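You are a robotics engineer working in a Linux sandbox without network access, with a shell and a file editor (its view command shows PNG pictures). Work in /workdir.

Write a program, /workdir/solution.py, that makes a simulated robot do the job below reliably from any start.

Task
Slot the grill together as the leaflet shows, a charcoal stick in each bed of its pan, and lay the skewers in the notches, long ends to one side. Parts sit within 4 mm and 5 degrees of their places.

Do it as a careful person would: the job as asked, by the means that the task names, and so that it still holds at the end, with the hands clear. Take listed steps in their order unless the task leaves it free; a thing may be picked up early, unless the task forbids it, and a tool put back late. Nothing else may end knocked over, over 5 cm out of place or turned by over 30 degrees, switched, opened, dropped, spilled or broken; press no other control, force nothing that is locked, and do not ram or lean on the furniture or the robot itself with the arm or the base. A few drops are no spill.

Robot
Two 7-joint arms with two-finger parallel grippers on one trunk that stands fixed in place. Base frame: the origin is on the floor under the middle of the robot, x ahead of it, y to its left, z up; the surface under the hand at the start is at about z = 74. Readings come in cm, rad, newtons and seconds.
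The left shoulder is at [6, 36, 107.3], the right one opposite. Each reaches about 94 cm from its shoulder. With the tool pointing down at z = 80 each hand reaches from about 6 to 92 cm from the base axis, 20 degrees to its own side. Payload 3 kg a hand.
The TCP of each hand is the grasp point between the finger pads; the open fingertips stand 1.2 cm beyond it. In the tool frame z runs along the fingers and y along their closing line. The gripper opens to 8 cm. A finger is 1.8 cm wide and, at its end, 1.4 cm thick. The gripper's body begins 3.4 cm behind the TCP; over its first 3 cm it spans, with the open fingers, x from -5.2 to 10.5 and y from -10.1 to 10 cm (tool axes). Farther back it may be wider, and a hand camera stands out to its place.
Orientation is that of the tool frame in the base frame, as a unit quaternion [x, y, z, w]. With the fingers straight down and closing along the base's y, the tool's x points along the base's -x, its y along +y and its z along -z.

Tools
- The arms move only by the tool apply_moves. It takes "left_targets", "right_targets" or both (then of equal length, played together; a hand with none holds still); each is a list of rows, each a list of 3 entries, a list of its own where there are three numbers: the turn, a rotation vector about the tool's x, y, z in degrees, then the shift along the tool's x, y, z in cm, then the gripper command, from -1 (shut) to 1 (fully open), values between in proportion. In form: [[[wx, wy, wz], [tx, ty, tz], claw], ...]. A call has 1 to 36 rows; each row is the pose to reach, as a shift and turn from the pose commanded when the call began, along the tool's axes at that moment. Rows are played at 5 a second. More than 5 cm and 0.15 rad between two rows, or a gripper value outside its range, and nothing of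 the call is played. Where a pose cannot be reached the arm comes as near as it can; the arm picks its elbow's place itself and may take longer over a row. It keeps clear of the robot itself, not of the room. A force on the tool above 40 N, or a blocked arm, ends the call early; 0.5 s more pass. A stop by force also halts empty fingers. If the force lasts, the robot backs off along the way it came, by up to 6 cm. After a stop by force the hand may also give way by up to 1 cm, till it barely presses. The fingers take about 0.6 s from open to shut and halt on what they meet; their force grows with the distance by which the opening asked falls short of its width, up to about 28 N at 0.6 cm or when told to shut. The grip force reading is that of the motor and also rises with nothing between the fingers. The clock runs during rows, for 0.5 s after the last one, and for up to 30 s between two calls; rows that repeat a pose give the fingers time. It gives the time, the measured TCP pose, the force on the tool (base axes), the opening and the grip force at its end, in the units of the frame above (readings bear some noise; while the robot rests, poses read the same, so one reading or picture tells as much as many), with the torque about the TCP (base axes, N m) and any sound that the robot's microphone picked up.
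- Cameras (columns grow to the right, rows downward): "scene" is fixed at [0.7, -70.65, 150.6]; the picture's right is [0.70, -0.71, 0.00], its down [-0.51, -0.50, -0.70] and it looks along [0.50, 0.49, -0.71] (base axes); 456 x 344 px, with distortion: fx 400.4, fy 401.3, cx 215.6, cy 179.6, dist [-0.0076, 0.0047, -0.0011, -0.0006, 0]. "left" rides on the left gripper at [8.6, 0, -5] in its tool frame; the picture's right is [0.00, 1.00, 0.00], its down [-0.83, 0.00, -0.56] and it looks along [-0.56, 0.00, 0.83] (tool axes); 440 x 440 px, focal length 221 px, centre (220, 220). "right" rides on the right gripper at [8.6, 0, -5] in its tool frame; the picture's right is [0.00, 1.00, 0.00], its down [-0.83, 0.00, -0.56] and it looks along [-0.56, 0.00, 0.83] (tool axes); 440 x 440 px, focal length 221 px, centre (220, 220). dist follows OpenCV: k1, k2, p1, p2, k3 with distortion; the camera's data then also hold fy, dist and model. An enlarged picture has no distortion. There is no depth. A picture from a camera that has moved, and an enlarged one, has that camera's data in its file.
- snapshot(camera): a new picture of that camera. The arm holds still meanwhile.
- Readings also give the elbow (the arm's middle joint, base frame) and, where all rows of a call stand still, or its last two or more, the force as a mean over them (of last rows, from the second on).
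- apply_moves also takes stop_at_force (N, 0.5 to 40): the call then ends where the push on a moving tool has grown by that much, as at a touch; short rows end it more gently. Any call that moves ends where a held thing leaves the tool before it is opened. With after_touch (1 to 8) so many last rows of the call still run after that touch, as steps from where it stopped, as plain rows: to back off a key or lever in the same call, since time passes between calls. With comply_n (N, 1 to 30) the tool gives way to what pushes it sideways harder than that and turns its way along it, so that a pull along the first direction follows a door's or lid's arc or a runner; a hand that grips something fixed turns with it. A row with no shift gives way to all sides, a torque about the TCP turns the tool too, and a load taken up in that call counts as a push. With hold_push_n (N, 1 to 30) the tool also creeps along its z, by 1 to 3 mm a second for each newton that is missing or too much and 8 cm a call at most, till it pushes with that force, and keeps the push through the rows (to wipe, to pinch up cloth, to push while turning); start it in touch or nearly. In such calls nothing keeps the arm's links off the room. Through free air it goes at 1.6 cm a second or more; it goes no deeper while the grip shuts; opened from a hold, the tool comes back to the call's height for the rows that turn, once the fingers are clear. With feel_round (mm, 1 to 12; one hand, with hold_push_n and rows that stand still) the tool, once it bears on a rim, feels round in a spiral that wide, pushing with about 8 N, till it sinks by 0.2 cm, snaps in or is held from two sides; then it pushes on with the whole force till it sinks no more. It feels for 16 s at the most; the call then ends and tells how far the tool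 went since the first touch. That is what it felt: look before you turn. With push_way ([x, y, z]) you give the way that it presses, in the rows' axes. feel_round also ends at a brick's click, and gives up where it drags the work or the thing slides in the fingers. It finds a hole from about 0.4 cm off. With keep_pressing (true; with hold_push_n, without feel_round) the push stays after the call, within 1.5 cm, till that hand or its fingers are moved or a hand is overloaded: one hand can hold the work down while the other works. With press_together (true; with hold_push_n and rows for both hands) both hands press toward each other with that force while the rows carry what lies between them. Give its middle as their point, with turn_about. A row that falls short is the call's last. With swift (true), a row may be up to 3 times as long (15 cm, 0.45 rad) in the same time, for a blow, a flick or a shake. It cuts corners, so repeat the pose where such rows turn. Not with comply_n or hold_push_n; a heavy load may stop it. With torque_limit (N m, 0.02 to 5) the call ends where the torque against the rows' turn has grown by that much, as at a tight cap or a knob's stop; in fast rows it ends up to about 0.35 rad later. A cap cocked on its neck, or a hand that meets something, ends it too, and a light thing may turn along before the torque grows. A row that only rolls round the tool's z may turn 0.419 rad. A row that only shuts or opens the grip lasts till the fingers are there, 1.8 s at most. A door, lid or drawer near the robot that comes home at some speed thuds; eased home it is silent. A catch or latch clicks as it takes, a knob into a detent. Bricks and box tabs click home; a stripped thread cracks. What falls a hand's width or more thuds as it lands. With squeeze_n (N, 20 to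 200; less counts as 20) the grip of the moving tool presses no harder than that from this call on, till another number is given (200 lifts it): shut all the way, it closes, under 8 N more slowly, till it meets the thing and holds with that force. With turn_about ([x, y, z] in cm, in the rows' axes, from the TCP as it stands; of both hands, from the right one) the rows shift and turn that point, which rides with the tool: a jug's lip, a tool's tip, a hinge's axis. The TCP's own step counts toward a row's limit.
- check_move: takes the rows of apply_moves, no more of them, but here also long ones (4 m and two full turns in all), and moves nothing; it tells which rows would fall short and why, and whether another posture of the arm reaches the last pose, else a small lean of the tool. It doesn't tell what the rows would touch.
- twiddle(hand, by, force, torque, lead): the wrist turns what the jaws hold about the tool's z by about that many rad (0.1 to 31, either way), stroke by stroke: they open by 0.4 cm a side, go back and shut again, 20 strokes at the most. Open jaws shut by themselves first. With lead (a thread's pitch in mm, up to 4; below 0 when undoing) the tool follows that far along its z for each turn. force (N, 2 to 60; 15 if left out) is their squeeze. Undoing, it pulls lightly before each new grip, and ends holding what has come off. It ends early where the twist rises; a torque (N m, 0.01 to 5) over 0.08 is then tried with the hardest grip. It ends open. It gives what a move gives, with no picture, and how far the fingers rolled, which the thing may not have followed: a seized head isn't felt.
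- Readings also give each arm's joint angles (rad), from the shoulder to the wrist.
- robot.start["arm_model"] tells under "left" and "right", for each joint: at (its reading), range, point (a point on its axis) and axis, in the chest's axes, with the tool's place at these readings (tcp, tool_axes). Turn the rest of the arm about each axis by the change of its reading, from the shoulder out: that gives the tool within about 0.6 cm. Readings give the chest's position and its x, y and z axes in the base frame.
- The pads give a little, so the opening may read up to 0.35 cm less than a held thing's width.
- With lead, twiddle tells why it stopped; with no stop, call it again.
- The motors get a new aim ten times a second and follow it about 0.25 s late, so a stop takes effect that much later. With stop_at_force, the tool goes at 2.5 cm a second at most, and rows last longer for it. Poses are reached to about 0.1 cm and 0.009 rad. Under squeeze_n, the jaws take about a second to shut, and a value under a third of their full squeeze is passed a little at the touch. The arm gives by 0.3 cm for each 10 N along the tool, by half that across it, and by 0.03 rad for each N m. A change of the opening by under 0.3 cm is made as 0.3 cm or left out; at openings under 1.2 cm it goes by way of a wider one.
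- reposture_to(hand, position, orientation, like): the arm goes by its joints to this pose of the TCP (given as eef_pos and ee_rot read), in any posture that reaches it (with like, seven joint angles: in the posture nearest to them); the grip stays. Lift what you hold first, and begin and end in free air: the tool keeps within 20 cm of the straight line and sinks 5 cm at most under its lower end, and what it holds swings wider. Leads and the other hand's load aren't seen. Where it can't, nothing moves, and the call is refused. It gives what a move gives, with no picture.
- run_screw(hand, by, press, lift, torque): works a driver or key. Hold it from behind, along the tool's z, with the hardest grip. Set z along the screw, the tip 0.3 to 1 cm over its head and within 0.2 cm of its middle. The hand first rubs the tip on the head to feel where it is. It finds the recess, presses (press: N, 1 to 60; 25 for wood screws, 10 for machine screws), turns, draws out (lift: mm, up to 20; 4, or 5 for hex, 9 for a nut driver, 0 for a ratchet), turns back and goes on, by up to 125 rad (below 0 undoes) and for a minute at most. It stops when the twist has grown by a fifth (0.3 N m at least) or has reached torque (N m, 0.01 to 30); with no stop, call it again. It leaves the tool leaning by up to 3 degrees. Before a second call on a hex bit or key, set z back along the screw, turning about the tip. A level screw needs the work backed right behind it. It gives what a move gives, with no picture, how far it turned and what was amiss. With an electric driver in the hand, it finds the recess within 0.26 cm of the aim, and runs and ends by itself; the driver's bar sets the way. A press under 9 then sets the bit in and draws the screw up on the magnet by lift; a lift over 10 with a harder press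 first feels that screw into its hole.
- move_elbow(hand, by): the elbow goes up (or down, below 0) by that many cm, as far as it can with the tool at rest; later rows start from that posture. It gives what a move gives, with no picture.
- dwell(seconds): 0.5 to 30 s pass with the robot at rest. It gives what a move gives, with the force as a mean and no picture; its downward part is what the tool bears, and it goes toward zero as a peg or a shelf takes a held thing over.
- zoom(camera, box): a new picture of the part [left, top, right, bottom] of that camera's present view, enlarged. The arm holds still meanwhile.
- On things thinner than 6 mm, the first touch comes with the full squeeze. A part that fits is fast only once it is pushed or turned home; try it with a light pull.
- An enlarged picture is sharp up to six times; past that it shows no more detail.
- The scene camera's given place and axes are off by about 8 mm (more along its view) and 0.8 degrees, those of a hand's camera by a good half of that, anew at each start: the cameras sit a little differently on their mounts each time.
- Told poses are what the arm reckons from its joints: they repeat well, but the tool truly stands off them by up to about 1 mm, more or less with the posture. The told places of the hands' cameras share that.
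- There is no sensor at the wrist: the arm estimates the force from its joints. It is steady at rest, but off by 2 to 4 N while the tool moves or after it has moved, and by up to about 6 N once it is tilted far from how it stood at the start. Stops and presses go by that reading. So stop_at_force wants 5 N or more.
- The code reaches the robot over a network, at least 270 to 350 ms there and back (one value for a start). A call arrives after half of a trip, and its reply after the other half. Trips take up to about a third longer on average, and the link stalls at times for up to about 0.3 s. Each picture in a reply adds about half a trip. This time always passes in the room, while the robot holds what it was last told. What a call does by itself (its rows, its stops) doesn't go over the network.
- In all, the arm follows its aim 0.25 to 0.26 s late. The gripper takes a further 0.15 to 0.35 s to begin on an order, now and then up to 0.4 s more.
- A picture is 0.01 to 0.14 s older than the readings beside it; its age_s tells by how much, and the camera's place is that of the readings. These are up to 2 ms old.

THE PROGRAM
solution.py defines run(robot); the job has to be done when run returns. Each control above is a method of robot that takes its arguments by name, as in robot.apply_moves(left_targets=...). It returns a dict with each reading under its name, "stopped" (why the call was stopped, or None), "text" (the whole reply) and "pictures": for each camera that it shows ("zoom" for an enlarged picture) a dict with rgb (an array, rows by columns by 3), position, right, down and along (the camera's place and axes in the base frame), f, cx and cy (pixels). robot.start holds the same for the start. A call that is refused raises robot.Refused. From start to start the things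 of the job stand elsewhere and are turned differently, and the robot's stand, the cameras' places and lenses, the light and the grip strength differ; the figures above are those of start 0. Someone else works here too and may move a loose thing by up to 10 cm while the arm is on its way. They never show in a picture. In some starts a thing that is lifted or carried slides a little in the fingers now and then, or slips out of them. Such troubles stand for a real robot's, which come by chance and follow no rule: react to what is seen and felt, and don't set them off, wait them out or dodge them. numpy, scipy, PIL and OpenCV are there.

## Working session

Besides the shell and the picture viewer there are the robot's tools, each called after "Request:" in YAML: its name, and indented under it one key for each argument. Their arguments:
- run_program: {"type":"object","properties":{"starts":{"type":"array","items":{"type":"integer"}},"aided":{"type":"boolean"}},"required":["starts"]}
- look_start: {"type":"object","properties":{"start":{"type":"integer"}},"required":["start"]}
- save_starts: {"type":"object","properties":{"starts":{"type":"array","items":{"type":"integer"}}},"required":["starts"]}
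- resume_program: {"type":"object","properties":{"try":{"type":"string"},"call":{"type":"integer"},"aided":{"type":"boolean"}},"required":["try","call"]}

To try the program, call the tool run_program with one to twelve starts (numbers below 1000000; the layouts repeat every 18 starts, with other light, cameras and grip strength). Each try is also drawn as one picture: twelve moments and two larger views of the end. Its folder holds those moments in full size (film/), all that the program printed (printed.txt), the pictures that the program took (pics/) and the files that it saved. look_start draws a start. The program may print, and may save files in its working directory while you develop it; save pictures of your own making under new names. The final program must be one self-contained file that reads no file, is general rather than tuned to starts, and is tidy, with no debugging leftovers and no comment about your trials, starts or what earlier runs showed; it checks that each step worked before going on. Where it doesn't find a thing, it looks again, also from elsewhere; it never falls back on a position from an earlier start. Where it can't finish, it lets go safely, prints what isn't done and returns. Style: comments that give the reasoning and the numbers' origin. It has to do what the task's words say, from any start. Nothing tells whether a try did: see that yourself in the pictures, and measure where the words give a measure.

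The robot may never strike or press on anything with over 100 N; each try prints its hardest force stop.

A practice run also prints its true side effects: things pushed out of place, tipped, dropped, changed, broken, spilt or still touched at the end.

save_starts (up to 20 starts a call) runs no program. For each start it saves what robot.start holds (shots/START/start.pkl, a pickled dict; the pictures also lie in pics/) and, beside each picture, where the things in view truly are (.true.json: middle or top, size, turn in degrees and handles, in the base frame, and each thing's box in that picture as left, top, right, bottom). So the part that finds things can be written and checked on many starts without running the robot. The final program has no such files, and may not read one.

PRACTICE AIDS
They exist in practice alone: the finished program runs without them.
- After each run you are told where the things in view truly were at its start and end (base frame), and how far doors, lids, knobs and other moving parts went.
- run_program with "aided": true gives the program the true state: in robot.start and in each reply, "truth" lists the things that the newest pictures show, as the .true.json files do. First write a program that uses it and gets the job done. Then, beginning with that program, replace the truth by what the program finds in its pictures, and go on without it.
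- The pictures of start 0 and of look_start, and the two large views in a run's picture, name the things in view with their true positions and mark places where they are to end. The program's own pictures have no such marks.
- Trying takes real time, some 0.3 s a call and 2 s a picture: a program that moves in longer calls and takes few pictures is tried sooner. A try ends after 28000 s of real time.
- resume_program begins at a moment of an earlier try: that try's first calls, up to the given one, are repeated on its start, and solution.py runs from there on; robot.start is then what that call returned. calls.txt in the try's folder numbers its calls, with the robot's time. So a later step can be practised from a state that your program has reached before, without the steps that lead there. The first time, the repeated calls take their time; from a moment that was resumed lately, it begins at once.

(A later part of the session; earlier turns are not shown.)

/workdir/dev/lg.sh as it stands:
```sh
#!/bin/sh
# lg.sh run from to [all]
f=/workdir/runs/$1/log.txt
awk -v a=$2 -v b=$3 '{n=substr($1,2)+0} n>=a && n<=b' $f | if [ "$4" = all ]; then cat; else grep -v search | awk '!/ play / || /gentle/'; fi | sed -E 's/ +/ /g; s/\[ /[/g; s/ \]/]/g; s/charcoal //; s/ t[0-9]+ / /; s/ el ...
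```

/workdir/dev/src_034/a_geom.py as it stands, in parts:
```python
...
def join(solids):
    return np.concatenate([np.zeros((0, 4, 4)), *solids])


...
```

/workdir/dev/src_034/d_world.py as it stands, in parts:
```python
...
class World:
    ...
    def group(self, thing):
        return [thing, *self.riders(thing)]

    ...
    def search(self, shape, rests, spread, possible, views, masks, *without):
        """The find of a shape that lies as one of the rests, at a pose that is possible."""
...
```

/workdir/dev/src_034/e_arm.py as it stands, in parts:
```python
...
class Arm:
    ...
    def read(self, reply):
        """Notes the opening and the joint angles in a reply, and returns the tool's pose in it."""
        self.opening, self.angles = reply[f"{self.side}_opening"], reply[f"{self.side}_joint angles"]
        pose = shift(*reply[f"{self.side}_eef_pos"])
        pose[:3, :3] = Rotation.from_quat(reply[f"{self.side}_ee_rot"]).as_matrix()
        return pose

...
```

View /workdir/runs/035_start46/film.png

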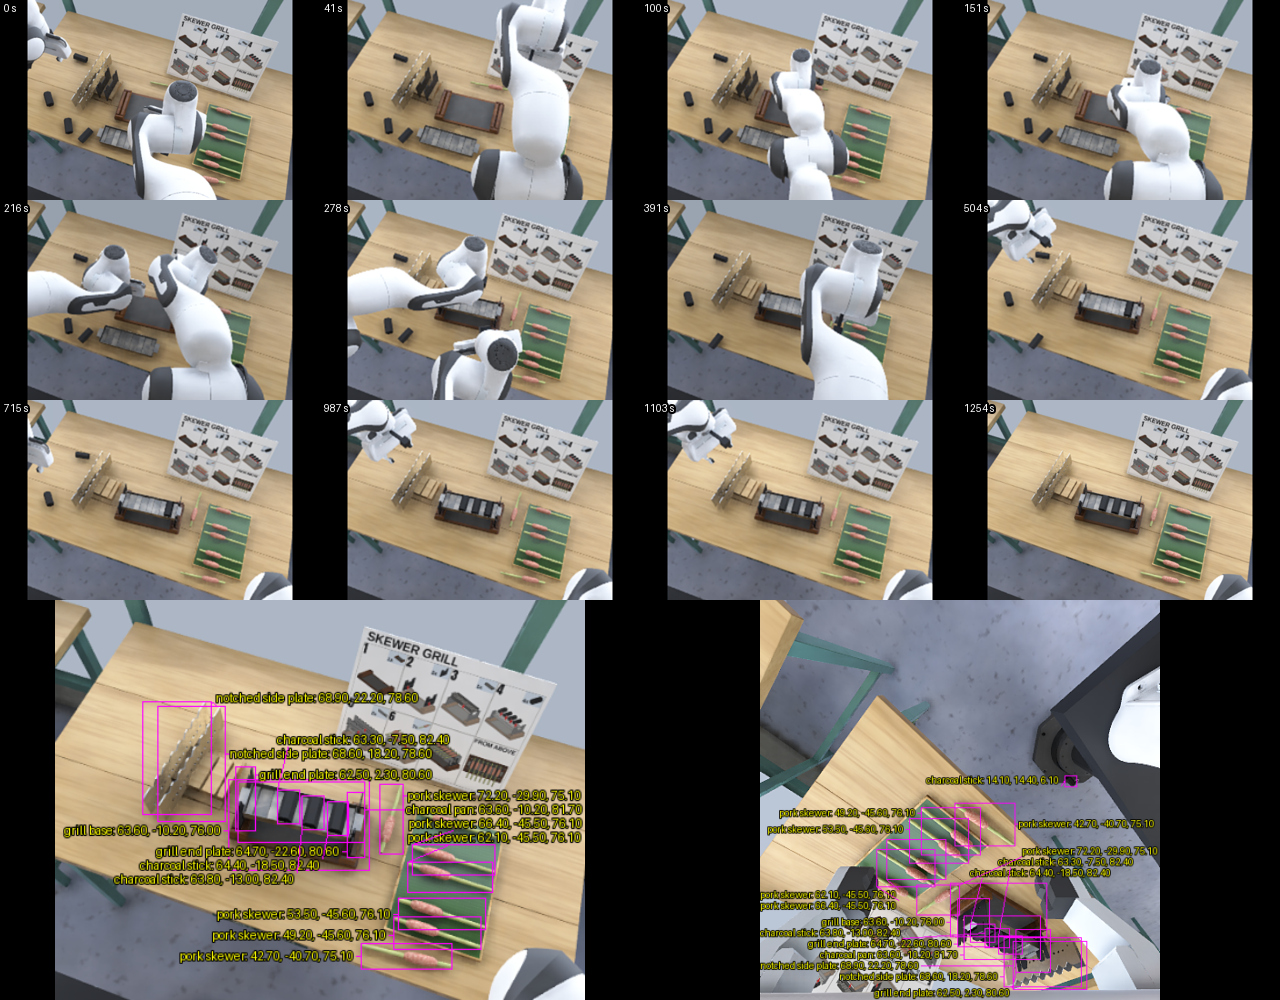

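```bash
cd /workdir && cat src/g_job.py
```

```text
# ---------------------------------------------------------------- the job

# Camera stations for each arm (x, y toward its side, z, yaw, pitch). From the first round the
# cameras see all that the arms reach; the second looks behind what stands in their way.
PARK = 27, 66, 114, -45, 5
UPRIGHT = 44, 30, 117, 0, 15
ROUNDS = [[UPRIGHT, (64, 28, 117, 0, 15), (52, 2, 117, 0, 20), PARK],
          [(55, 55, 115, -40, 25), (68, 40, 114, -80, 25), (62, 12, 115, 70, 25),
           (38, 15, 115, 0, 30), PARK]]
# How a part may have slid in the fingers: in their plane, hardly out of it. The pan's figure
# takes in the difference between the arms, since only the other hand's camera guides it.
IN_HAND = {**dict.fromkeys(PLATES, [0.5, 0.06, 0.4, 0.7, 3, 0.7]), PAN: [0.5, 0.2, 0.4, 0.7, 3, 0.7],
           **dict.fromkeys(SMALL, [0.17, 0.06, 0.13, 0.3, 1.2, 0.3])}


class Job:
    def __init__(self, robot):
        self.arms = [Arm(robot, side) for side in ("left", "right")]
        self.world = World()
        self.planner = Planner(self.world, self.arms)
        self.other = self.planner.other
        self.stands = None

    def travel(self, arm, goal):
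        # An empty hand passes over the height of the finished grill, in case things were moved.
        far = not arm.held and not close(arm.pose, goal, 6, 30)
        points = self.planner.path(arm, goal, TABLE + 18 * far)
        if not points:
            raise Trouble(f"the {arm.side} arm has no free way")
        for point in points:
            arm.move(point)

    def park(self, arm):
        if not close(arm.pose, arm.camera_at(*PARK), 1, 5):
            self.travel(arm, arm.camera_at(*PARK))

    def send(self, arm, goal):
        self.park(self.other(arm))
        self.travel(arm, goal)

    def unwind(self, arm):
        """The shoulder's first and third joint wind up against each other whenever the upper arm
        passes the upright. There, high over the table, they unwind with the tool at rest."""
        if abs(arm.angles[2]) > 0.8:
            self.send(arm, arm.camera_at(*UPRIGHT))
            arm.reposture()

    def look(self, arm, at=None):
        other = self.other(arm)
        hand = other.pose @ hand_solid(other.opening)
        return arm.look(join([hand, other.solid(other.pose, other.opening, False)[len(hand):]]), at)

    def survey(self, thorough=False):
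        self.stands, views = None, []
        for stations in ROUNDS:
            for arm in self.arms:
                self.unwind(arm)
                own = []
                for station in stations:
                    self.send(arm, arm.camera_at(*station))
                    if not arm.held:
                        arm.gap = 8
                        if arm.mount is CAMERA_MOUNT:
                            arm.calibrate()
                    own.append(self.look(arm))
                    if arm.held:
                        own[-1].hand = join([own[-1].hand, arm.held.solid])
                if arm.wood is None:
                    arm.wood = wood_colour(own)
                for view in own:
                    view.wood = arm.wood
                views += own
            if self.world.take_stock(views) and not thorough:
                break

    def steps(self):
        """The leaflet's steps for the grill as it stands: the first skewer tells the long ends'
        side, and the beds are where the pan is, which has 3 mm of play along its length."""
        base = self.world.base
        parts = {thing.shape: thing.local for thing in self.world.riders(base)[::-1]}
        long_ends = np.sign(parts[SKEWER][1, 0]) if SKEWER in parts else self.planner.long_ends(base.pose)
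        return leaflet_steps(long_ends, parts.get(PAN, PAN_PLACE))

    def fills(self, thing, place):
        """Whether a thing sits in a place of the grill: 4 mm and 5 degrees, less what is unsure."""
        return thing.parent is self.world.base and any(
            close(pose, thing.local, 0.35 * thing.slack, 4.5 * thing.slack)
            for pose in either_way(thing.shape, place))

    def state(self):
        """For each step: the shape, its open places, and the things of it that fill none."""
        for shape, places in self.steps():
            things = self.world.all(shape)
            yield (shape, [place for place in places if not any(self.fills(t, place) for t in things)],
                   [t for t in things if not any(self.fills(t, place) for place in places)])

    def grill_to_come(self, stand, shape):
        """The room that a grill on this stand will have taken by the end of this shape's step."""
        solids = [stand @ BASE.solid]
        for part, places in self.steps():
            solids.append(swept(stand @ stack(places), part.solid))
            if part is shape:
                return join(solids)

    def detour(self, thing, stand, places):
        return self.planner.detour(thing, targets(thing.shape, stand, places),
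                                   self.grill_to_come(stand, thing.shape))

    def shifting(self, base):
        """A plan that brings the bare base to where all of the grill is in reach, if it is not."""
        stands_well = not (base.parent or base.askew) and self.planner.workable(base.pose)
        if stands_well or self.world.riders(base):
            return None
        plan = self.planner.plan([base], *(self.stands or self.planner.better_stands(base)))
        # Later plans keep to this stand, since other things may be cleared out of its way first.
        self.stands = plan and (plan.target[None], 0)
        return plan

    def next_plan(self):
        """What to move next, or None when all places are filled."""
        base, planner = self.world.base, self.planner
        if base is None:
            raise Trouble("the base is not to be seen")
        to_do = [step for step in self.state() if step[1]]
        if not to_do:
            return None
        shifting = self.shifting(base)
        stand = shifting.target if shifting else base.pose
        held = [arm.held for arm in self.arms if arm.held]
        # What the growing grill would wall in is laid aside while the hand still gets at it.
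        for shape, places, things in to_do[1:]:
            for thing in things if shape not in PLATES else []:
                if thing in held or not held and planner.walled_in(thing, self.grill_to_come(stand, shape)):
                    plan = self.detour(thing, stand, places)
                    if plan:
                        return plan
        if shifting:
            return shifting
        shape, places, things = to_do[0]
        # A part in a hand comes first, then one that lies amiss on the grill, or a fallen plate.
        things = ([thing for thing in things if thing in held]
                  or [thing for thing in things if thing.parent is base]
                  or [thing for thing in things if thing.parent is None] or things)
        if not things:
            raise Trouble(f"no {shape.name} is to be seen")
        # The farthest place gets the first choice among the parts; one on the grill takes the nearest.
        middle = np.mean([thing.pose[:3, 3] for thing in things], 0)
        places.sort(key=lambda place: norm((stand @ place)[:3, 3] - middle),
                    reverse=things[0].parent is not base)
        goals = targets(shape, stand, places)
        plans = itertools.chain(
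            (planner.plan(things, targets(shape, stand, [place]), limit=EASY) for place in places),
            (self.detour(thing, stand, places) for thing in things if shape not in PLATES),
            (planner.plan(things, targets(shape, stand, [place])) for place in places),
            (planner.relay(thing, goals) for thing in things if shape in PLATES),
            map(planner.drag, things))
        plan = next(filter(None, plans), None)
        if not plan:
            # If it is only just off its place, it shall not hold up the rest.
            for thing in things:
                thing.slack = 2
            raise Trouble(f"there is no way to get a {shape.name} to its place")
        return plan

    def face(self, arm, thing, pose):
        """Brings an empty hand's camera before the long side that a part has at this pose."""
        arm.gap = 8
        self.travel(arm, self.planner.viewpoint(arm, thing, pose))

    def close_up(self, arm, thing):
        return self.look(arm, carry(thing.pose, thing.shape.corners * 1.3 - [0, 0, 2]))

    def approach(self, arm, thing, grip):
        """Brings the hand before its grip, and returns the doubt that is left about the thing."""
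        spread = thing.spread
        thing.failed.append(id(grip))
        self.unwind(arm)
        if thing.shape not in SMALL:
            self.unwind(self.other(arm))
        if thing.shape in PLATES and thing.parent and not thing.askew:
            # From over its grip the camera sees a plate edge on, so it first looks at its face.
            self.park(self.other(arm))
            self.face(arm, thing, thing.pose)
            views = [self.close_up(arm, thing)]
            self.world.measure(thing.parent, views, thing.parent.spread)
            self.world.measure(thing, views, [0.3, 0.1, 0.1, 1, 0.5, 0.5])
            spread = [0.05, 0.25, 0.05, 1, 0.1, 1]
        arm.gap = grip.gap
        self.send(arm, thing.pose @ grip.pick @ STAND_OFF)
        return spread

    def close_in(self, arm, thing, grip, spread):
        """Brings the fingers to their grip after a close look. Returns False if that look shows
        the grip to be impossible, so that the plan has to be made anew."""
        # A small thing on the table is looked at once more from just above, since it may have been
        # moved, and so is a plate that nearly fills the opening.
        twice = thing.shape in SMALL and not thing.parent or pinches(thing.shape, grip)
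        for short in (3, 0) if twice else (0,):
            self.world.measure(thing, [self.look(arm)], spread)
            goal = thing.pose @ grip.pick
            if not np.isfinite(self.planner.taking(arm, thing, grip) + arm.strain(goal)):
                arm.move(self.planner.clear_of_all(arm, arm.pose))
                return False
            back = (inv(goal) @ arm.pose)[2, 3]
            arm.move(goal @ shift(z=back))
            if not arm.move(goal @ shift(z=-short), gently=True):
                raise Trouble(f"the hand met something on its way to the {thing.shape.name}")
        return True

    def grasp(self, arm, thing, grip):
        if pinches(thing.shape, grip):
            # The pads get at so thin an edge only with the fingertips on the table.
            arm.move(shift(z=-0.9) @ arm.pose, gently=True)
        # The gripper's full squeeze can crush a stalk; 20 N is its least.
        arm.set_gap(0, squeeze_n=20 if thing.shape in SMALL else 200)
        if not -0.12 - 0.15 * grip.width < arm.opening - grip.width < 0.22:
            arm.set_gap(grip.gap)
            arm.move(arm.pose @ STAND_OFF)
            raise Trouble(f"the fingers missed the {thing.shape.name}")
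        arm.held, arm.grip, arm.origin = thing, grip._replace(cost=0), (arm.pose, thing.parent)
        thing.parent, thing.local, thing.failed, thing.slack = arm, inv(grip.hold), [], 1

    def pick(self, arm, thing, grip):
        """Takes a thing and lifts it. Returns False if the plan has to be made anew."""
        if not self.close_in(arm, thing, grip, self.approach(arm, thing, grip)):
            return False
        self.grasp(arm, thing, grip)
        # A stick that has rolled in the fingers is 3 mm narrower, and would roll again in its bed.
        rolled = thing.shape is STICK and arm.opening < grip.width - 0.17
        if rolled:
            arm.grip = grip._replace(cost=EASY)
        arm.move(self.planner.clear_of_all(arm, arm.pose))
        return not rolled

    def drag(self, arm, thing, press, target):
        way = (target - thing.pose)[:3, 3]
        if self.close_in(arm, thing, press, self.approach(arm, thing, press)):
            self.world.lose(thing)
            # The arm's give turns each mm into over 3 N; a plate is heavy and smooth.
            arm.wipe(way, 0.25 if thing.shape in SMALL else 0.6)
            arm.move(arm.pose @ STAND_OFF)
            self.survey()

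    def hand_over(self, giver, meeting, grip):
        thing, taker = giver.held, self.other(giver)
        self.send(giver, meeting @ inv(thing.local))
        taker.gap = grip.gap
        self.travel(taker, thing.pose @ grip.pick @ STAND_OFF)
        if not self.close_in(taker, thing, grip, [0.15, 0.3, 0.15, 2, 0.5, 2]):
            raise Trouble(f"the {thing.shape.name} hangs out of reach")
        self.grasp(taker, thing, grip)
        # If it has to be put away, then into the holder.
        taker.origin = next(((slot @ grip.hold, parent) for parent, shape, slot
                             in self.world.vacant_slots() if shape is thing.shape))
        giver.held = None
        giver.set_gap(8)
        giver.move(giver.pose @ STAND_OFF)

    def watch(self, arm, thing):
        """The other hand's view of a part at the grill, brought into line with the grill as it
        was last measured, which cancels the difference between the two arms."""
        base, view = self.world.base, self.close_up(self.other(arm), thing)
        seen = self.world.expect(base, [view], [0.2, 0.2, 0.1, 0.1, 0.1, 0.3])
        view.camera = base.pose @ inv(seen) @ view.camera
        return view

    def find_grill(self, arm, view):
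        """Measures the grill under a held part. The pan hides it from the hand that holds it, and
        a stick has to meet the pan, wherever in its play that sits."""
        world, shape = self.world, arm.held.shape
        if shape is STICK:
            pan, = world.all(PAN)
            world.base.pose = world.expect(pan, [view], lying_spread(PAN)) @ inv(pan.local)
        else:
            views = [self.look(self.other(arm)) if shape is PAN else view]
            world.measure(world.base, views, lying_spread(BASE))

    def find_load(self, arm, view):
        """Measures how a part sits in the fingers."""
        thing = arm.held
        pose = self.world.expect(thing, [view], IN_HAND[thing.shape])
        # The skewers differ in girth, which spoils so close a fit: only a clear slide counts.
        if thing.shape is not SKEWER:
            thing.pose = pose
        elif not close(pose, thing.pose, 2, 12):
            raise Trouble("the skewer has slid in the fingers")

    def seat(self, arm, target):
        """Sets the held part into its place in the grill, and measures how it sits there. A large
        part is watched by the other hand, since its own camera sees it edge on."""
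        thing, base = arm.held, self.world.base
        place, watched = inv(base.pose) @ target, thing.shape not in SMALL
        self.send(arm, self.planner.clear_of_all(arm, target @ inv(thing.local)))
        if watched:
            self.face(self.other(arm), thing, target)
        for _ in range(3):
            view = self.look(arm)
            self.find_grill(arm, view)
            self.find_load(arm, self.watch(arm, thing) if watched else view)
            target = base.pose @ place
            goal = release_pose(thing, target)
            above = shift(z=arm.pose[2, 3] - goal[2, 3]) @ goal
            arm.move(above)
            if arm.move(goal, gently=True):
                if watched:
                    self.find_load(arm, self.watch(arm, thing))
                if not watched or close(thing.pose, target, 0.4, 3):
                    break
            arm.move(above)
        else:
            raise Trouble(f"the {thing.shape.name} does not go home")
        self.let_go(arm, base)
        thing.local = place
        views = [self.watch(arm, thing) if watched else self.look(arm)]
        # A small part in its seat has its height from that; only one that is amiss may lie higher.
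        self.world.measure(thing, views, SETTLED if watched else lying_spread(thing.shape))
        if not self.fills(thing, place):
            self.world.measure(thing, views, SETTLED)
        elif thing.shape in PLATES:
            # Its slot holds a plate more exactly than the camera measures it.
            thing.local = place

    def set_down(self, arm, goal, parent=None):
        """Lowers the hand to the goal, or till its load touches, and lets go. It comes from high
        enough for a load that hangs from the fingers."""
        self.send(arm, self.planner.clear_of_all(arm, shift(z=5) @ goal))
        arm.move(goal, gently=True)
        self.let_go(arm, parent)

    def put_back(self, arm):
        """Returns the load to where it was taken. Off the grill it may catch on something and
        drop the rest of the way, so it is left to the survey to find it."""
        thing = arm.held
        self.set_down(arm, *arm.origin)
        if thing.parent is not self.world.base:
            self.world.lose(thing)

    def put(self, arm, target):
        thing, goal = arm.held, release_pose(arm.held, target)
        if on_grill(goal):
            self.seat(arm, target)
        else:
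            self.set_down(arm, goal)
            self.world.measure(thing, [self.look(arm)], lying_spread(thing.shape))

    def let_go(self, arm, parent):
        arm.held.attach(parent)
        arm.held = None
        arm.set_gap(release_gap(arm.grip))
        arm.move(arm.pose @ STAND_OFF)

    def back_off(self):
        """Brings the hands clear of the work, and notes whether they still hold what they did."""
        for arm in self.arms:
            if arm.held:
                arm.set_gap(0)
            if arm.lost_hold():
                self.world.lose(arm.held)
                arm.held = None
            if arm.pose[2, 3] < TABLE + 22:
                arm.move(self.planner.clear_of_all(arm, arm.pose))

    def carry_out(self, plan):
        """Returns whether a thing was put where the plan has it."""
        _, arm, thing, grip, target, relay = plan
        if grip.width == 0:
            self.drag(arm, thing, grip, target)
        elif arm.held or self.pick(arm, thing, grip):
            if not relay:
                self.put(arm, target)
                return True
            self.hand_over(arm, target, relay)
        return False

    def work(self):
        """Moves part after part. It surveys the table first, after any trouble, and to check the
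        result, and it gives up after five troubles in a row or four moves for each part."""
        troubles = moves = 0
        while troubles < 5 and moves < 64:
            try:
                self.back_off()
                for arm in self.arms:
                    # A load is not carried about for a survey, but a plate goes back into its
                    # holder only at need. If putting it back has failed, the survey comes first.
                    upright = arm.held and arm.held.shape in PLATES and not pinches(arm.held.shape, arm.grip)
                    if arm.held and troubles in ((3,) if upright else (1, 3)):
                        self.put_back(arm)
                self.survey(thorough=troubles > 1)
                surveyed = moves
                while moves < 64 and (plan := self.next_plan()):
                    moves += 1
                    if self.carry_out(plan):
                        troubles = 0
                if moves == surveyed:
                    return
            except Trouble as trouble:
                print(f"Trouble: {trouble}.")
                troubles += 1

    def finish(self):
        """Leaves the hands empty and out of the way, and tells what is not done."""
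        try:
            self.back_off()
            for arm in self.arms:
                if arm.held:
                    self.put_back(arm)
                self.park(arm)
        except Trouble as trouble:
            print(f"The hands are not clear: {trouble}.")
        if self.world.base is None:
            print("Not done: the grill's base was not found.")
            return
        for thing in self.world.things:
            thing.slack = 1
        undone = [f"{len(places)} x {shape.name}" for shape, places, _ in self.state() if places]
        print(f"Not done: {', '.join(undone)}." if undone else "The grill is built and laid.")


def run(robot):
    job = Job(robot)
    try:
        job.work()
    finally:
        job.finish()
```

```bash
cd /workdir && cat src/e_arm.py; dev/lg.sh 035_start46 141 146 all; dev/lg.sh 035_start46 172 176 all;  dev/lg.sh 035_start46 222 227 all
```

```text
# ---------------------------------------------------------------- the arms

# The left arm's links from its wrist's middle, with x toward the hand, level, and toward the
# elbow. y runs inward along the wrist's hinge, to the side from which the forearm holds it.
WRIST_LINK = box((0, 9), 4.6, 4.6)
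WRIST = box(5, (-4.8, 13), 5)
FOREARM = join([box((0, 24), (3, 13), 4.5, turn(y=-12)), box((22, 44), 6, (-11, 6), turn(y=-12))])


class Arm:
    """One arm with its gripper and its camera. pose is where its tool stands."""

    def __init__(self, robot, side):
        self.robot, self.side = robot, side
        self.outward = 1 if side == "left" else -1
        self.shoulder = np.array([6, 36 * self.outward, 107.3])
        self.mount, self.wood = CAMERA_MOUNT, None
        # What it holds, by which grip, and the tool's pose and the thing's parent as it was taken.
        self.held = self.grip = self.origin = None
        self.pose = self.read(robot.start)
        self.gap = 8

    def read(self, reply):
        """Notes the opening and the joint angles in a reply, and returns the tool's pose in it."""
        self.opening, self.angles = reply[f"{self.side}_opening"], reply[f"{self.side}_joint angles"]
        pose = shift(*reply[f"{self.side}_eef_pos"])
        pose[:3, :3] = Rotation.from_quat(reply[f"{self.side}_ee_rot"]).as_matrix()
        return pose

    def joints(self, poses):
        """Wrist and elbow for these tool poses, the elbow being up.

        By the arm's model, the wrist lies 20.7 behind the TCP and 8.8 beside the tool's axis, and
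        the upper arm and the forearm are 32.66 and 39.28 long.
        """
        axis, back = poses[..., :3, 2], self.shoulder - poses[..., :3, 3]
        wrist = poses[..., :3, 3] - 20.7 * axis + 8.8 * unit(back - axis * dot(back, axis)[..., None])
        span = norm(wrist - self.shoulder, axis=-1, keepdims=True)
        ahead = (wrist - self.shoulder) / span
        along = np.minimum((span ** 2 + 32.66 ** 2 - 39.28 ** 2) / (2 * span), 32.66)
        rise = np.sqrt(np.maximum(32.66 ** 2 - along ** 2, 0))
        return wrist, self.shoulder + along * ahead + rise * unit(UP - ahead * ahead[..., 2:])

    def polar(self, poses):
        """Poses as azimuth, radius and height from the shoulder, the tool's tilt about the radius
        and across it, and its twist. Straight lines in these keep the wrist in its range."""
        offset = poses[..., :3, 3] - self.shoulder
        local = spin(-heading(offset)) @ poses @ DOWN
        axis = local[..., :3, 2]
        tilt = unit(np.cross(UP, axis)) * np.degrees(np.arccos(np.clip(axis[..., 2:], -1, 1)))
        twist = heading((steps_to_poses(np.concatenate([0 * tilt, -tilt], -1)) @ local)[..., :3, 0])
        # The last joint turns by 164 degrees either way from a twist of 45 degrees inward.
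        middle = -45 * self.outward
        return np.stack([heading(offset), norm(offset[..., :2], axis=-1), offset[..., 2],
                         tilt[..., 0], tilt[..., 1], (twist - middle + 180) % 360 - 180 + middle], -1)

    def from_polar(self, polar):
        return (shift(*self.shoulder) @ spin(polar[..., 0])
                @ steps_to_poses(polar[..., [1, 1, 2, 3, 4, 4]] * [1, 0, 1, 1, 1, 0])
                @ spin(polar[..., 5]) @ DOWN)

    def between(self, start, end, shares):
        first, last = self.polar(np.array([start, end]))
        return self.from_polar(first + np.multiply.outer(shares, last - first))

    def strain(self, poses):
        """0 for poses in easy reach, rising toward the arm's limits, and infinite past them."""
        wrist, elbow = self.joints(poses)
        span, polar = norm(wrist - self.shoulder, axis=-1), self.polar(poses)
        bend = np.degrees(np.arccos(np.clip(dot(unit(wrist - elbow), poses[..., :3, 2]), -1, 1)))
        twist = abs(polar[..., 5] + 45 * self.outward) + abs(polar[..., 3])
        # The joints' ranges let the wrist come 21.3 to 71.9 from the shoulder.
        # Far across the chest, the arm would get in the way of the other one.
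        room = np.stack([(71.6 - span) / 1.5, (span - 22.5) / 3, (bend - 10) / 15, (156 - twist) / 15,
                         (72 + polar[..., 0] * self.outward) / 15])
        return np.where(room < 0, np.inf, np.maximum(1 - room, 0) ** 2).sum(0)

    def solid(self, poses, gap, loaded=True):
        """The arm at all of these poses, with what it holds."""
        poses = np.reshape(poses, (-1, 4, 4))
        wrist, elbow = self.joints(poses)
        load = self.held.local @ self.held.shape.solid if self.held and loaded else join([])
        hinge = np.cross(poses[:, :3, 2], wrist - elbow)
        mirror = np.diag([1, self.outward, 1, 1])
        to_hand = (poses @ shift(z=-20.7))[:, :3, 3] - wrist
        return join([swept(poses, join([hand_solid(gap), box(4.5, 4.5, (-26, -10)), load])),
                     swept(frames(wrist, to_hand, np.cross(poses[:, :3, 2], to_hand)), WRIST_LINK),
                     swept(frames(wrist, np.cross(hinge, UP), hinge), mirror @ WRIST),
                     swept(frames(wrist, elbow - wrist, hinge), mirror @ FOREARM)])

    def play(self, poses, **options):
        rows = [[step[3:].tolist(), step[:3].tolist(), self.gap / 4 - 1]
                for step in (step_between(self.pose, pose) for pose in poses)]
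        try:
            reply = self.robot.apply_moves(**{f"{self.side}_targets": rows}, **options)
        except self.robot.Refused as refusal:
            raise Trouble(f"the {self.side} arm refused a move ({refusal})") from refusal
        measured = self.read(reply)
        # The readings scatter by more than the arm misses its aim, so the aim is kept if it is near.
        self.pose = poses[-1] if close(poses[-1], measured, 0.15, 0.5) else measured
        return reply["stopped"]

    def move(self, goal, gently=False):
        """Goes to the goal, easing in and out. A gentle move ends at a touch; returns whether the
        tool got there, which any other move has to."""
        stride, swing = (0.6, 2) if gently else (4.5, 8)
        probe = self.between(self.pose, goal, np.linspace(0, 1, 21))
        steps = np.array([step_between(*pair) for pair in zip(probe, probe[1:])])
        effort = 20 * max(norm(steps[:, :3], axis=1).max() / stride,
                          norm(steps[:, 3:], axis=1).max() / swing)
        calls = int(effort / 21) + 1
        # The eased profile peaks at 1.5 times its mean speed.
        shares = np.linspace(0, 1, int(1.5 * effort / calls) + 4)[1:]
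        shares = shares ** 2 * (3 - 2 * shares)
        start = self.pose
        for call in range(calls):
            # The force reading is off by up to 4 N in motion; twice that is a real touch.
            stopped = self.play(self.between(start, goal, (call + shares) / calls),
                                **({"stop_at_force": 8} if gently else {}))
            if stopped:
                break
        if self.lost_hold():
            raise Trouble(f"the {self.held.shape.name} slipped out of the fingers")
        if gently:
            return close(self.pose, goal, 0.35, 2)
        if stopped or not close(self.pose, goal, 1, 4):
            raise Trouble(f"the {self.side} arm did not get where it was sent")
        return True

    def wipe(self, way, depth):
        """Comes down to a touch and slides that way, so much deeper."""
        self.move(shift(z=-2) @ self.pose, gently=True)
        shares = np.r_[0, 0, np.linspace(0, 1, int(1.4 * norm(way)) + 3)]
        self.play([shift(*way * share - depth * UP) @ self.pose for share in shares])

    def lost_hold(self):
        return self.held and self.opening < self.grip.width / 2

    def set_gap(self, gap, **options):
        self.gap = gap
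        self.play([self.pose] * 2, **options)

    def reposture(self):
        """Takes the posture that is nearest to the one of the start, with the tool where it is."""
        try:
            self.pose = self.read(self.robot.reposture_to(
                hand=self.side, position=self.pose[:3, 3].tolist(),
                orientation=Rotation.from_matrix(self.pose[:3, :3]).as_quat().tolist(),
                like=list(self.robot.start[f"{self.side}_joint angles"])))
        except self.robot.Refused as refusal:
            print(f"The {self.side} arm keeps its posture ({refusal}).")

    def picture(self, window=None):
        if window is None:
            return self.robot.snapshot(camera=self.side)["pictures"][self.side]
        return self.robot.zoom(camera=self.side, box=list(map(float, window)))["pictures"]["zoom"]

    def look(self, in_the_way=join([]), at=None):
        """A view through the hand's camera, enlarged round the points at, if any."""
        window = None
        if at is not None:
            local = carry(inv(self.pose @ self.mount), at)
            pixels = 220 + 221 * local[:, :2] / local[:, 2:]
            half = min(220, np.ptp(pixels, axis=0).max() / 2 + 15)
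            middle = np.clip((pixels.min(0) + pixels.max(0)) / 2, half, 440 - half)
            window = np.r_[middle - half, middle + half]
        picture = self.picture(window)
        camera = shift(*picture["position"])
        camera[:3, :3] = Rotation.from_matrix(
            np.transpose([picture["right"], picture["down"], picture["along"]])).as_matrix()
        self.pose = camera @ inv(CAMERA_MOUNT)
        fingers_and_palm = self.pose @ hand_solid(self.opening)[:7]
        return View(picture, self.pose @ self.mount, join([fingers_and_palm, in_the_way]), self.wood)

    def calibrate(self):
        """Finds the camera's true mount from pictures of the open and the shut fingers."""
        pictures = []
        for gap, windows in ((0, [(130, 260, 310, 440)]),
                             (8, [(0, 260, 180, 440), (260, 260, 440, 440)])):
            self.set_gap(gap)
            pictures += [(self.picture(window), self.opening) for window in windows]
        mount, support = true_mount(pictures)
        if support > 0.7:
            self.mount = mount

    def camera_at(self, x, y, z, yaw, pitch):
        """The tool pose that puts the camera there; y and yaw count toward this arm's side."""
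        return (shift(x, y * self.outward, z) @ turn(z=yaw * self.outward) @ DOWN @ turn(y=pitch)
                @ shift(*-CAMERA_MOUNT[:3, 3]))
#141 play r 3 [43.29 12.6 79.23] y161.4 off 0.18 0.2 op 5.17 F [-0.9, 0.2, 1.9] 
#142 play r 10 [43.29 12.6 76.11] y161.4 off 0.11 0.1 op 5.17 F [-0.6, 0.5, 0.6]
#143 play r 2 [43.29 12.6 76.11] y161.4 off 0.08 0.5 op 3.37 F [0.1, 1.1, -0.9] 
#144 play r 3 [43.29 12.6 78.61] y161.4 off 0.02 0.4 op 3.37 F [0.9, 1.0, -2.9] 
#145 REPLY stopped in row 7 (right hand): the held thing left the tool; the commanded pose is now the measured one ['heard: thud']
#145 play r 7 [43.29 12.6 91.11] y161.4 off 0.44 0.6 op 2.05 F [0.7, -1.6, -1.5] 
#145 TROUBLE the right arm did not get where it was sent
#146 play r 2 [43.21 12.5 90.69] y161.4 off 0.02 0.2 op 0.0 F [0.6, -1.4, -1.4] 
#172 play l 3 [79.85 32.81 79.11] y87.3 off 0.03 0.3 op 5.19 F [2.4, 1.2, 1.1] 
#173 play l 10 [79.85 32.81 76.1] y87.3 off 0.08 0.3 op 5.19 F [2.2, 0.3, 1.2]
#174 play l 2 [79.85 32.81 76.1] y87.3 off 0.08 0.3 op 3.37 F [2.2, 0.1, 1.2] 
#175 REPLY stopped in row 3 (left hand): the held thing left the tool; the commanded pose is now the measured one []
#175 play l 3 [79.85 32.81 78.6] y87.3 off 0.08 0.3 op 2.82 F [2.2, 0.4, -0.5] 
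#175 TROUBLE the left arm did not get where it was sent
#176 play l 2 [79.85 32.81 78.6] y87.3 off 0.09 0.3 op 0.0 F [2.2, 0.4, -0.6] 
#222 play r 3 [39.41 15.38 79.19] y-12.4 off 0.18 0.4 op 5.19 F [-0.7, -1.5, -0.4] 
#223 play r 10 [39.41 15.38 76.11] y-12.4 off 0.06 0.4 op 5.19 F [-0.6, 0.6, 0.6]
#224 play r 2 [39.41 15.38 76.11] y-12.4 off 0.09 0.4 op 3.34 F [-0.6, 0.8, 0.5] 
#225 play r 3 [39.41 15.38 78.61] y-12.4 off 0.07 0.4 op 3.34 F [-1.3, 1.4, -2.7] 
#226 REPLY stopped in row 5 (right hand): the held thing left the tool; the commanded pose is now the measured one ['heard: thud']
#226 play r 7 [39.41 15.38 91.11] y-12.4 off 3.50 0.4 op 1.32 F [-1.2, 0.4, -0.4] 
#226 TROUBLE the stick slipped out of the fingers
#227 play r 2 [39.39 15.37 87.62] y-12.4 off 0.02 0.0 op 0.0 F [-1.4, 0.2, 0.0] 
```

```bash
cd /workdir && for r in runs/0[0-3]*_start*; do [ -f $r/log.txt ] || continue; python - "$r" <<'E'
import sys,re
r=sys.argv[1]
L=open(r+'/log.txt').read().splitlines()
last=None;out=[];n=0
for i,l in enumerate(L):
    m=re.search(r'PLAN (left|right) (charcoal stick|charcoal pan|[a-z ]+?) cost',l)
    if m: last=m.group(2); n+=1
    if 'left the tool' in l:
        nxt=L[i+1]
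        z=re.search(r'play \w +\d+ \[([^\]]*)\]',nxt)
        out.append(f"{l.split()[0]} {last} z={z.group(1).split()[2] if z else '?'}{' thud' if 'thud' in l else ''}")
if n>5: print(r[5:],n,'; '.join(out))
E
done; grep -n "STICK\b" src/b_shapes.py | head; grep -n -B2 -A12 "^def grips" src/f_plan.py | head -60
```

```text
011_start2 8 
012_start10 8 
012_start12 17 
012_start3 7 
016_start1 21 
016_start17 22 
016_start3 7 
016_start6 11 #151 pan z=106.37 thud
016_start9 8 
017_start15 21 
017_start18 19 
017_start20 30 
017_start3 19 #254 skewer z=90.54
017_start6 12 #119 charcoal stick z=78.61
017_start9 17 
018_start22 18 
018_start23 6 #147 charcoal stick z=91.11
018_start25 7 
018_start26 17 #242 skewer z=101.34
018_start28 16 
018_start29 19 #378 skewer z=91.31
018_start31 18 
018_start32 15 
018_start34 12 
018_start6 8 
020_start22 18 
020_start23 17 
020_start25 18 #230 skewer z=90.54
020_start28 17 
020_start6 12 #113 end plate z=85.67
025_start13 28 #118 end plate z=85.85
025_start2 23 
025_start7 24 #172 charcoal stick z=80.06
026_start36 12 #245 side plate z=94.14
026_start37 18 #128 charcoal stick z=86.1
026_start38 18 #214 side plate z=84.21
026_start39 19 #369 skewer z=78.49
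026_start40 18 
026_start41 17 
027_start36 7 
028_start36 19 #210 side plate z=81.19; #355 side plate z=85.85; #437 side plate z=85.85; #489 side plate z=87.34
033_start36 24 #302 side plate z=89.22 thud
035_start42 24 #253 charcoal stick z=91.11
035_start43 17 #146 charcoal stick z=91.11
035_start44 17 
035_start45 17 
035_start46 10 #145 charcoal stick z=91.11 thud; #175 charcoal stick z=78.6; #226 charcoal stick z=91.11 thud
035_start47 17 
120:STICK = Shape(
30-
31-
32:def grips(shape, spots, gap, width, back=0, pitches=(), rolls=(), skews=(), flipped=0):
33-    """Grips at spots, each (frame with y along the closing line, cost), with the TCP that far back.
34-
35-    The hand may pitch about the closing line. It may also come rolled about a round thing or
36-    skewed to a light one, which then turns into line as the fingers shut.
37-    """
38-    found = []
39-    for (spot, cost), flip, pitch, roll, skew in itertools.product(
40-            spots, (0, 1), *([0, *both(*angles)] for angles in (pitches, rolls, skews))):
41-        tool = turn(z=180 * flip) @ DOWN @ turn(y=pitch) @ shift(z=-back)
42-        if clearance(spot @ tool @ hand_solid(gap)[6:], shape.solid) > 0.15:
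43-            found.append(Grip(spot @ turn(z=skew) @ turn(x=roll) @ tool, spot @ tool,
44-                              min(8, gap + abs(skew) * width / 60), width,
```

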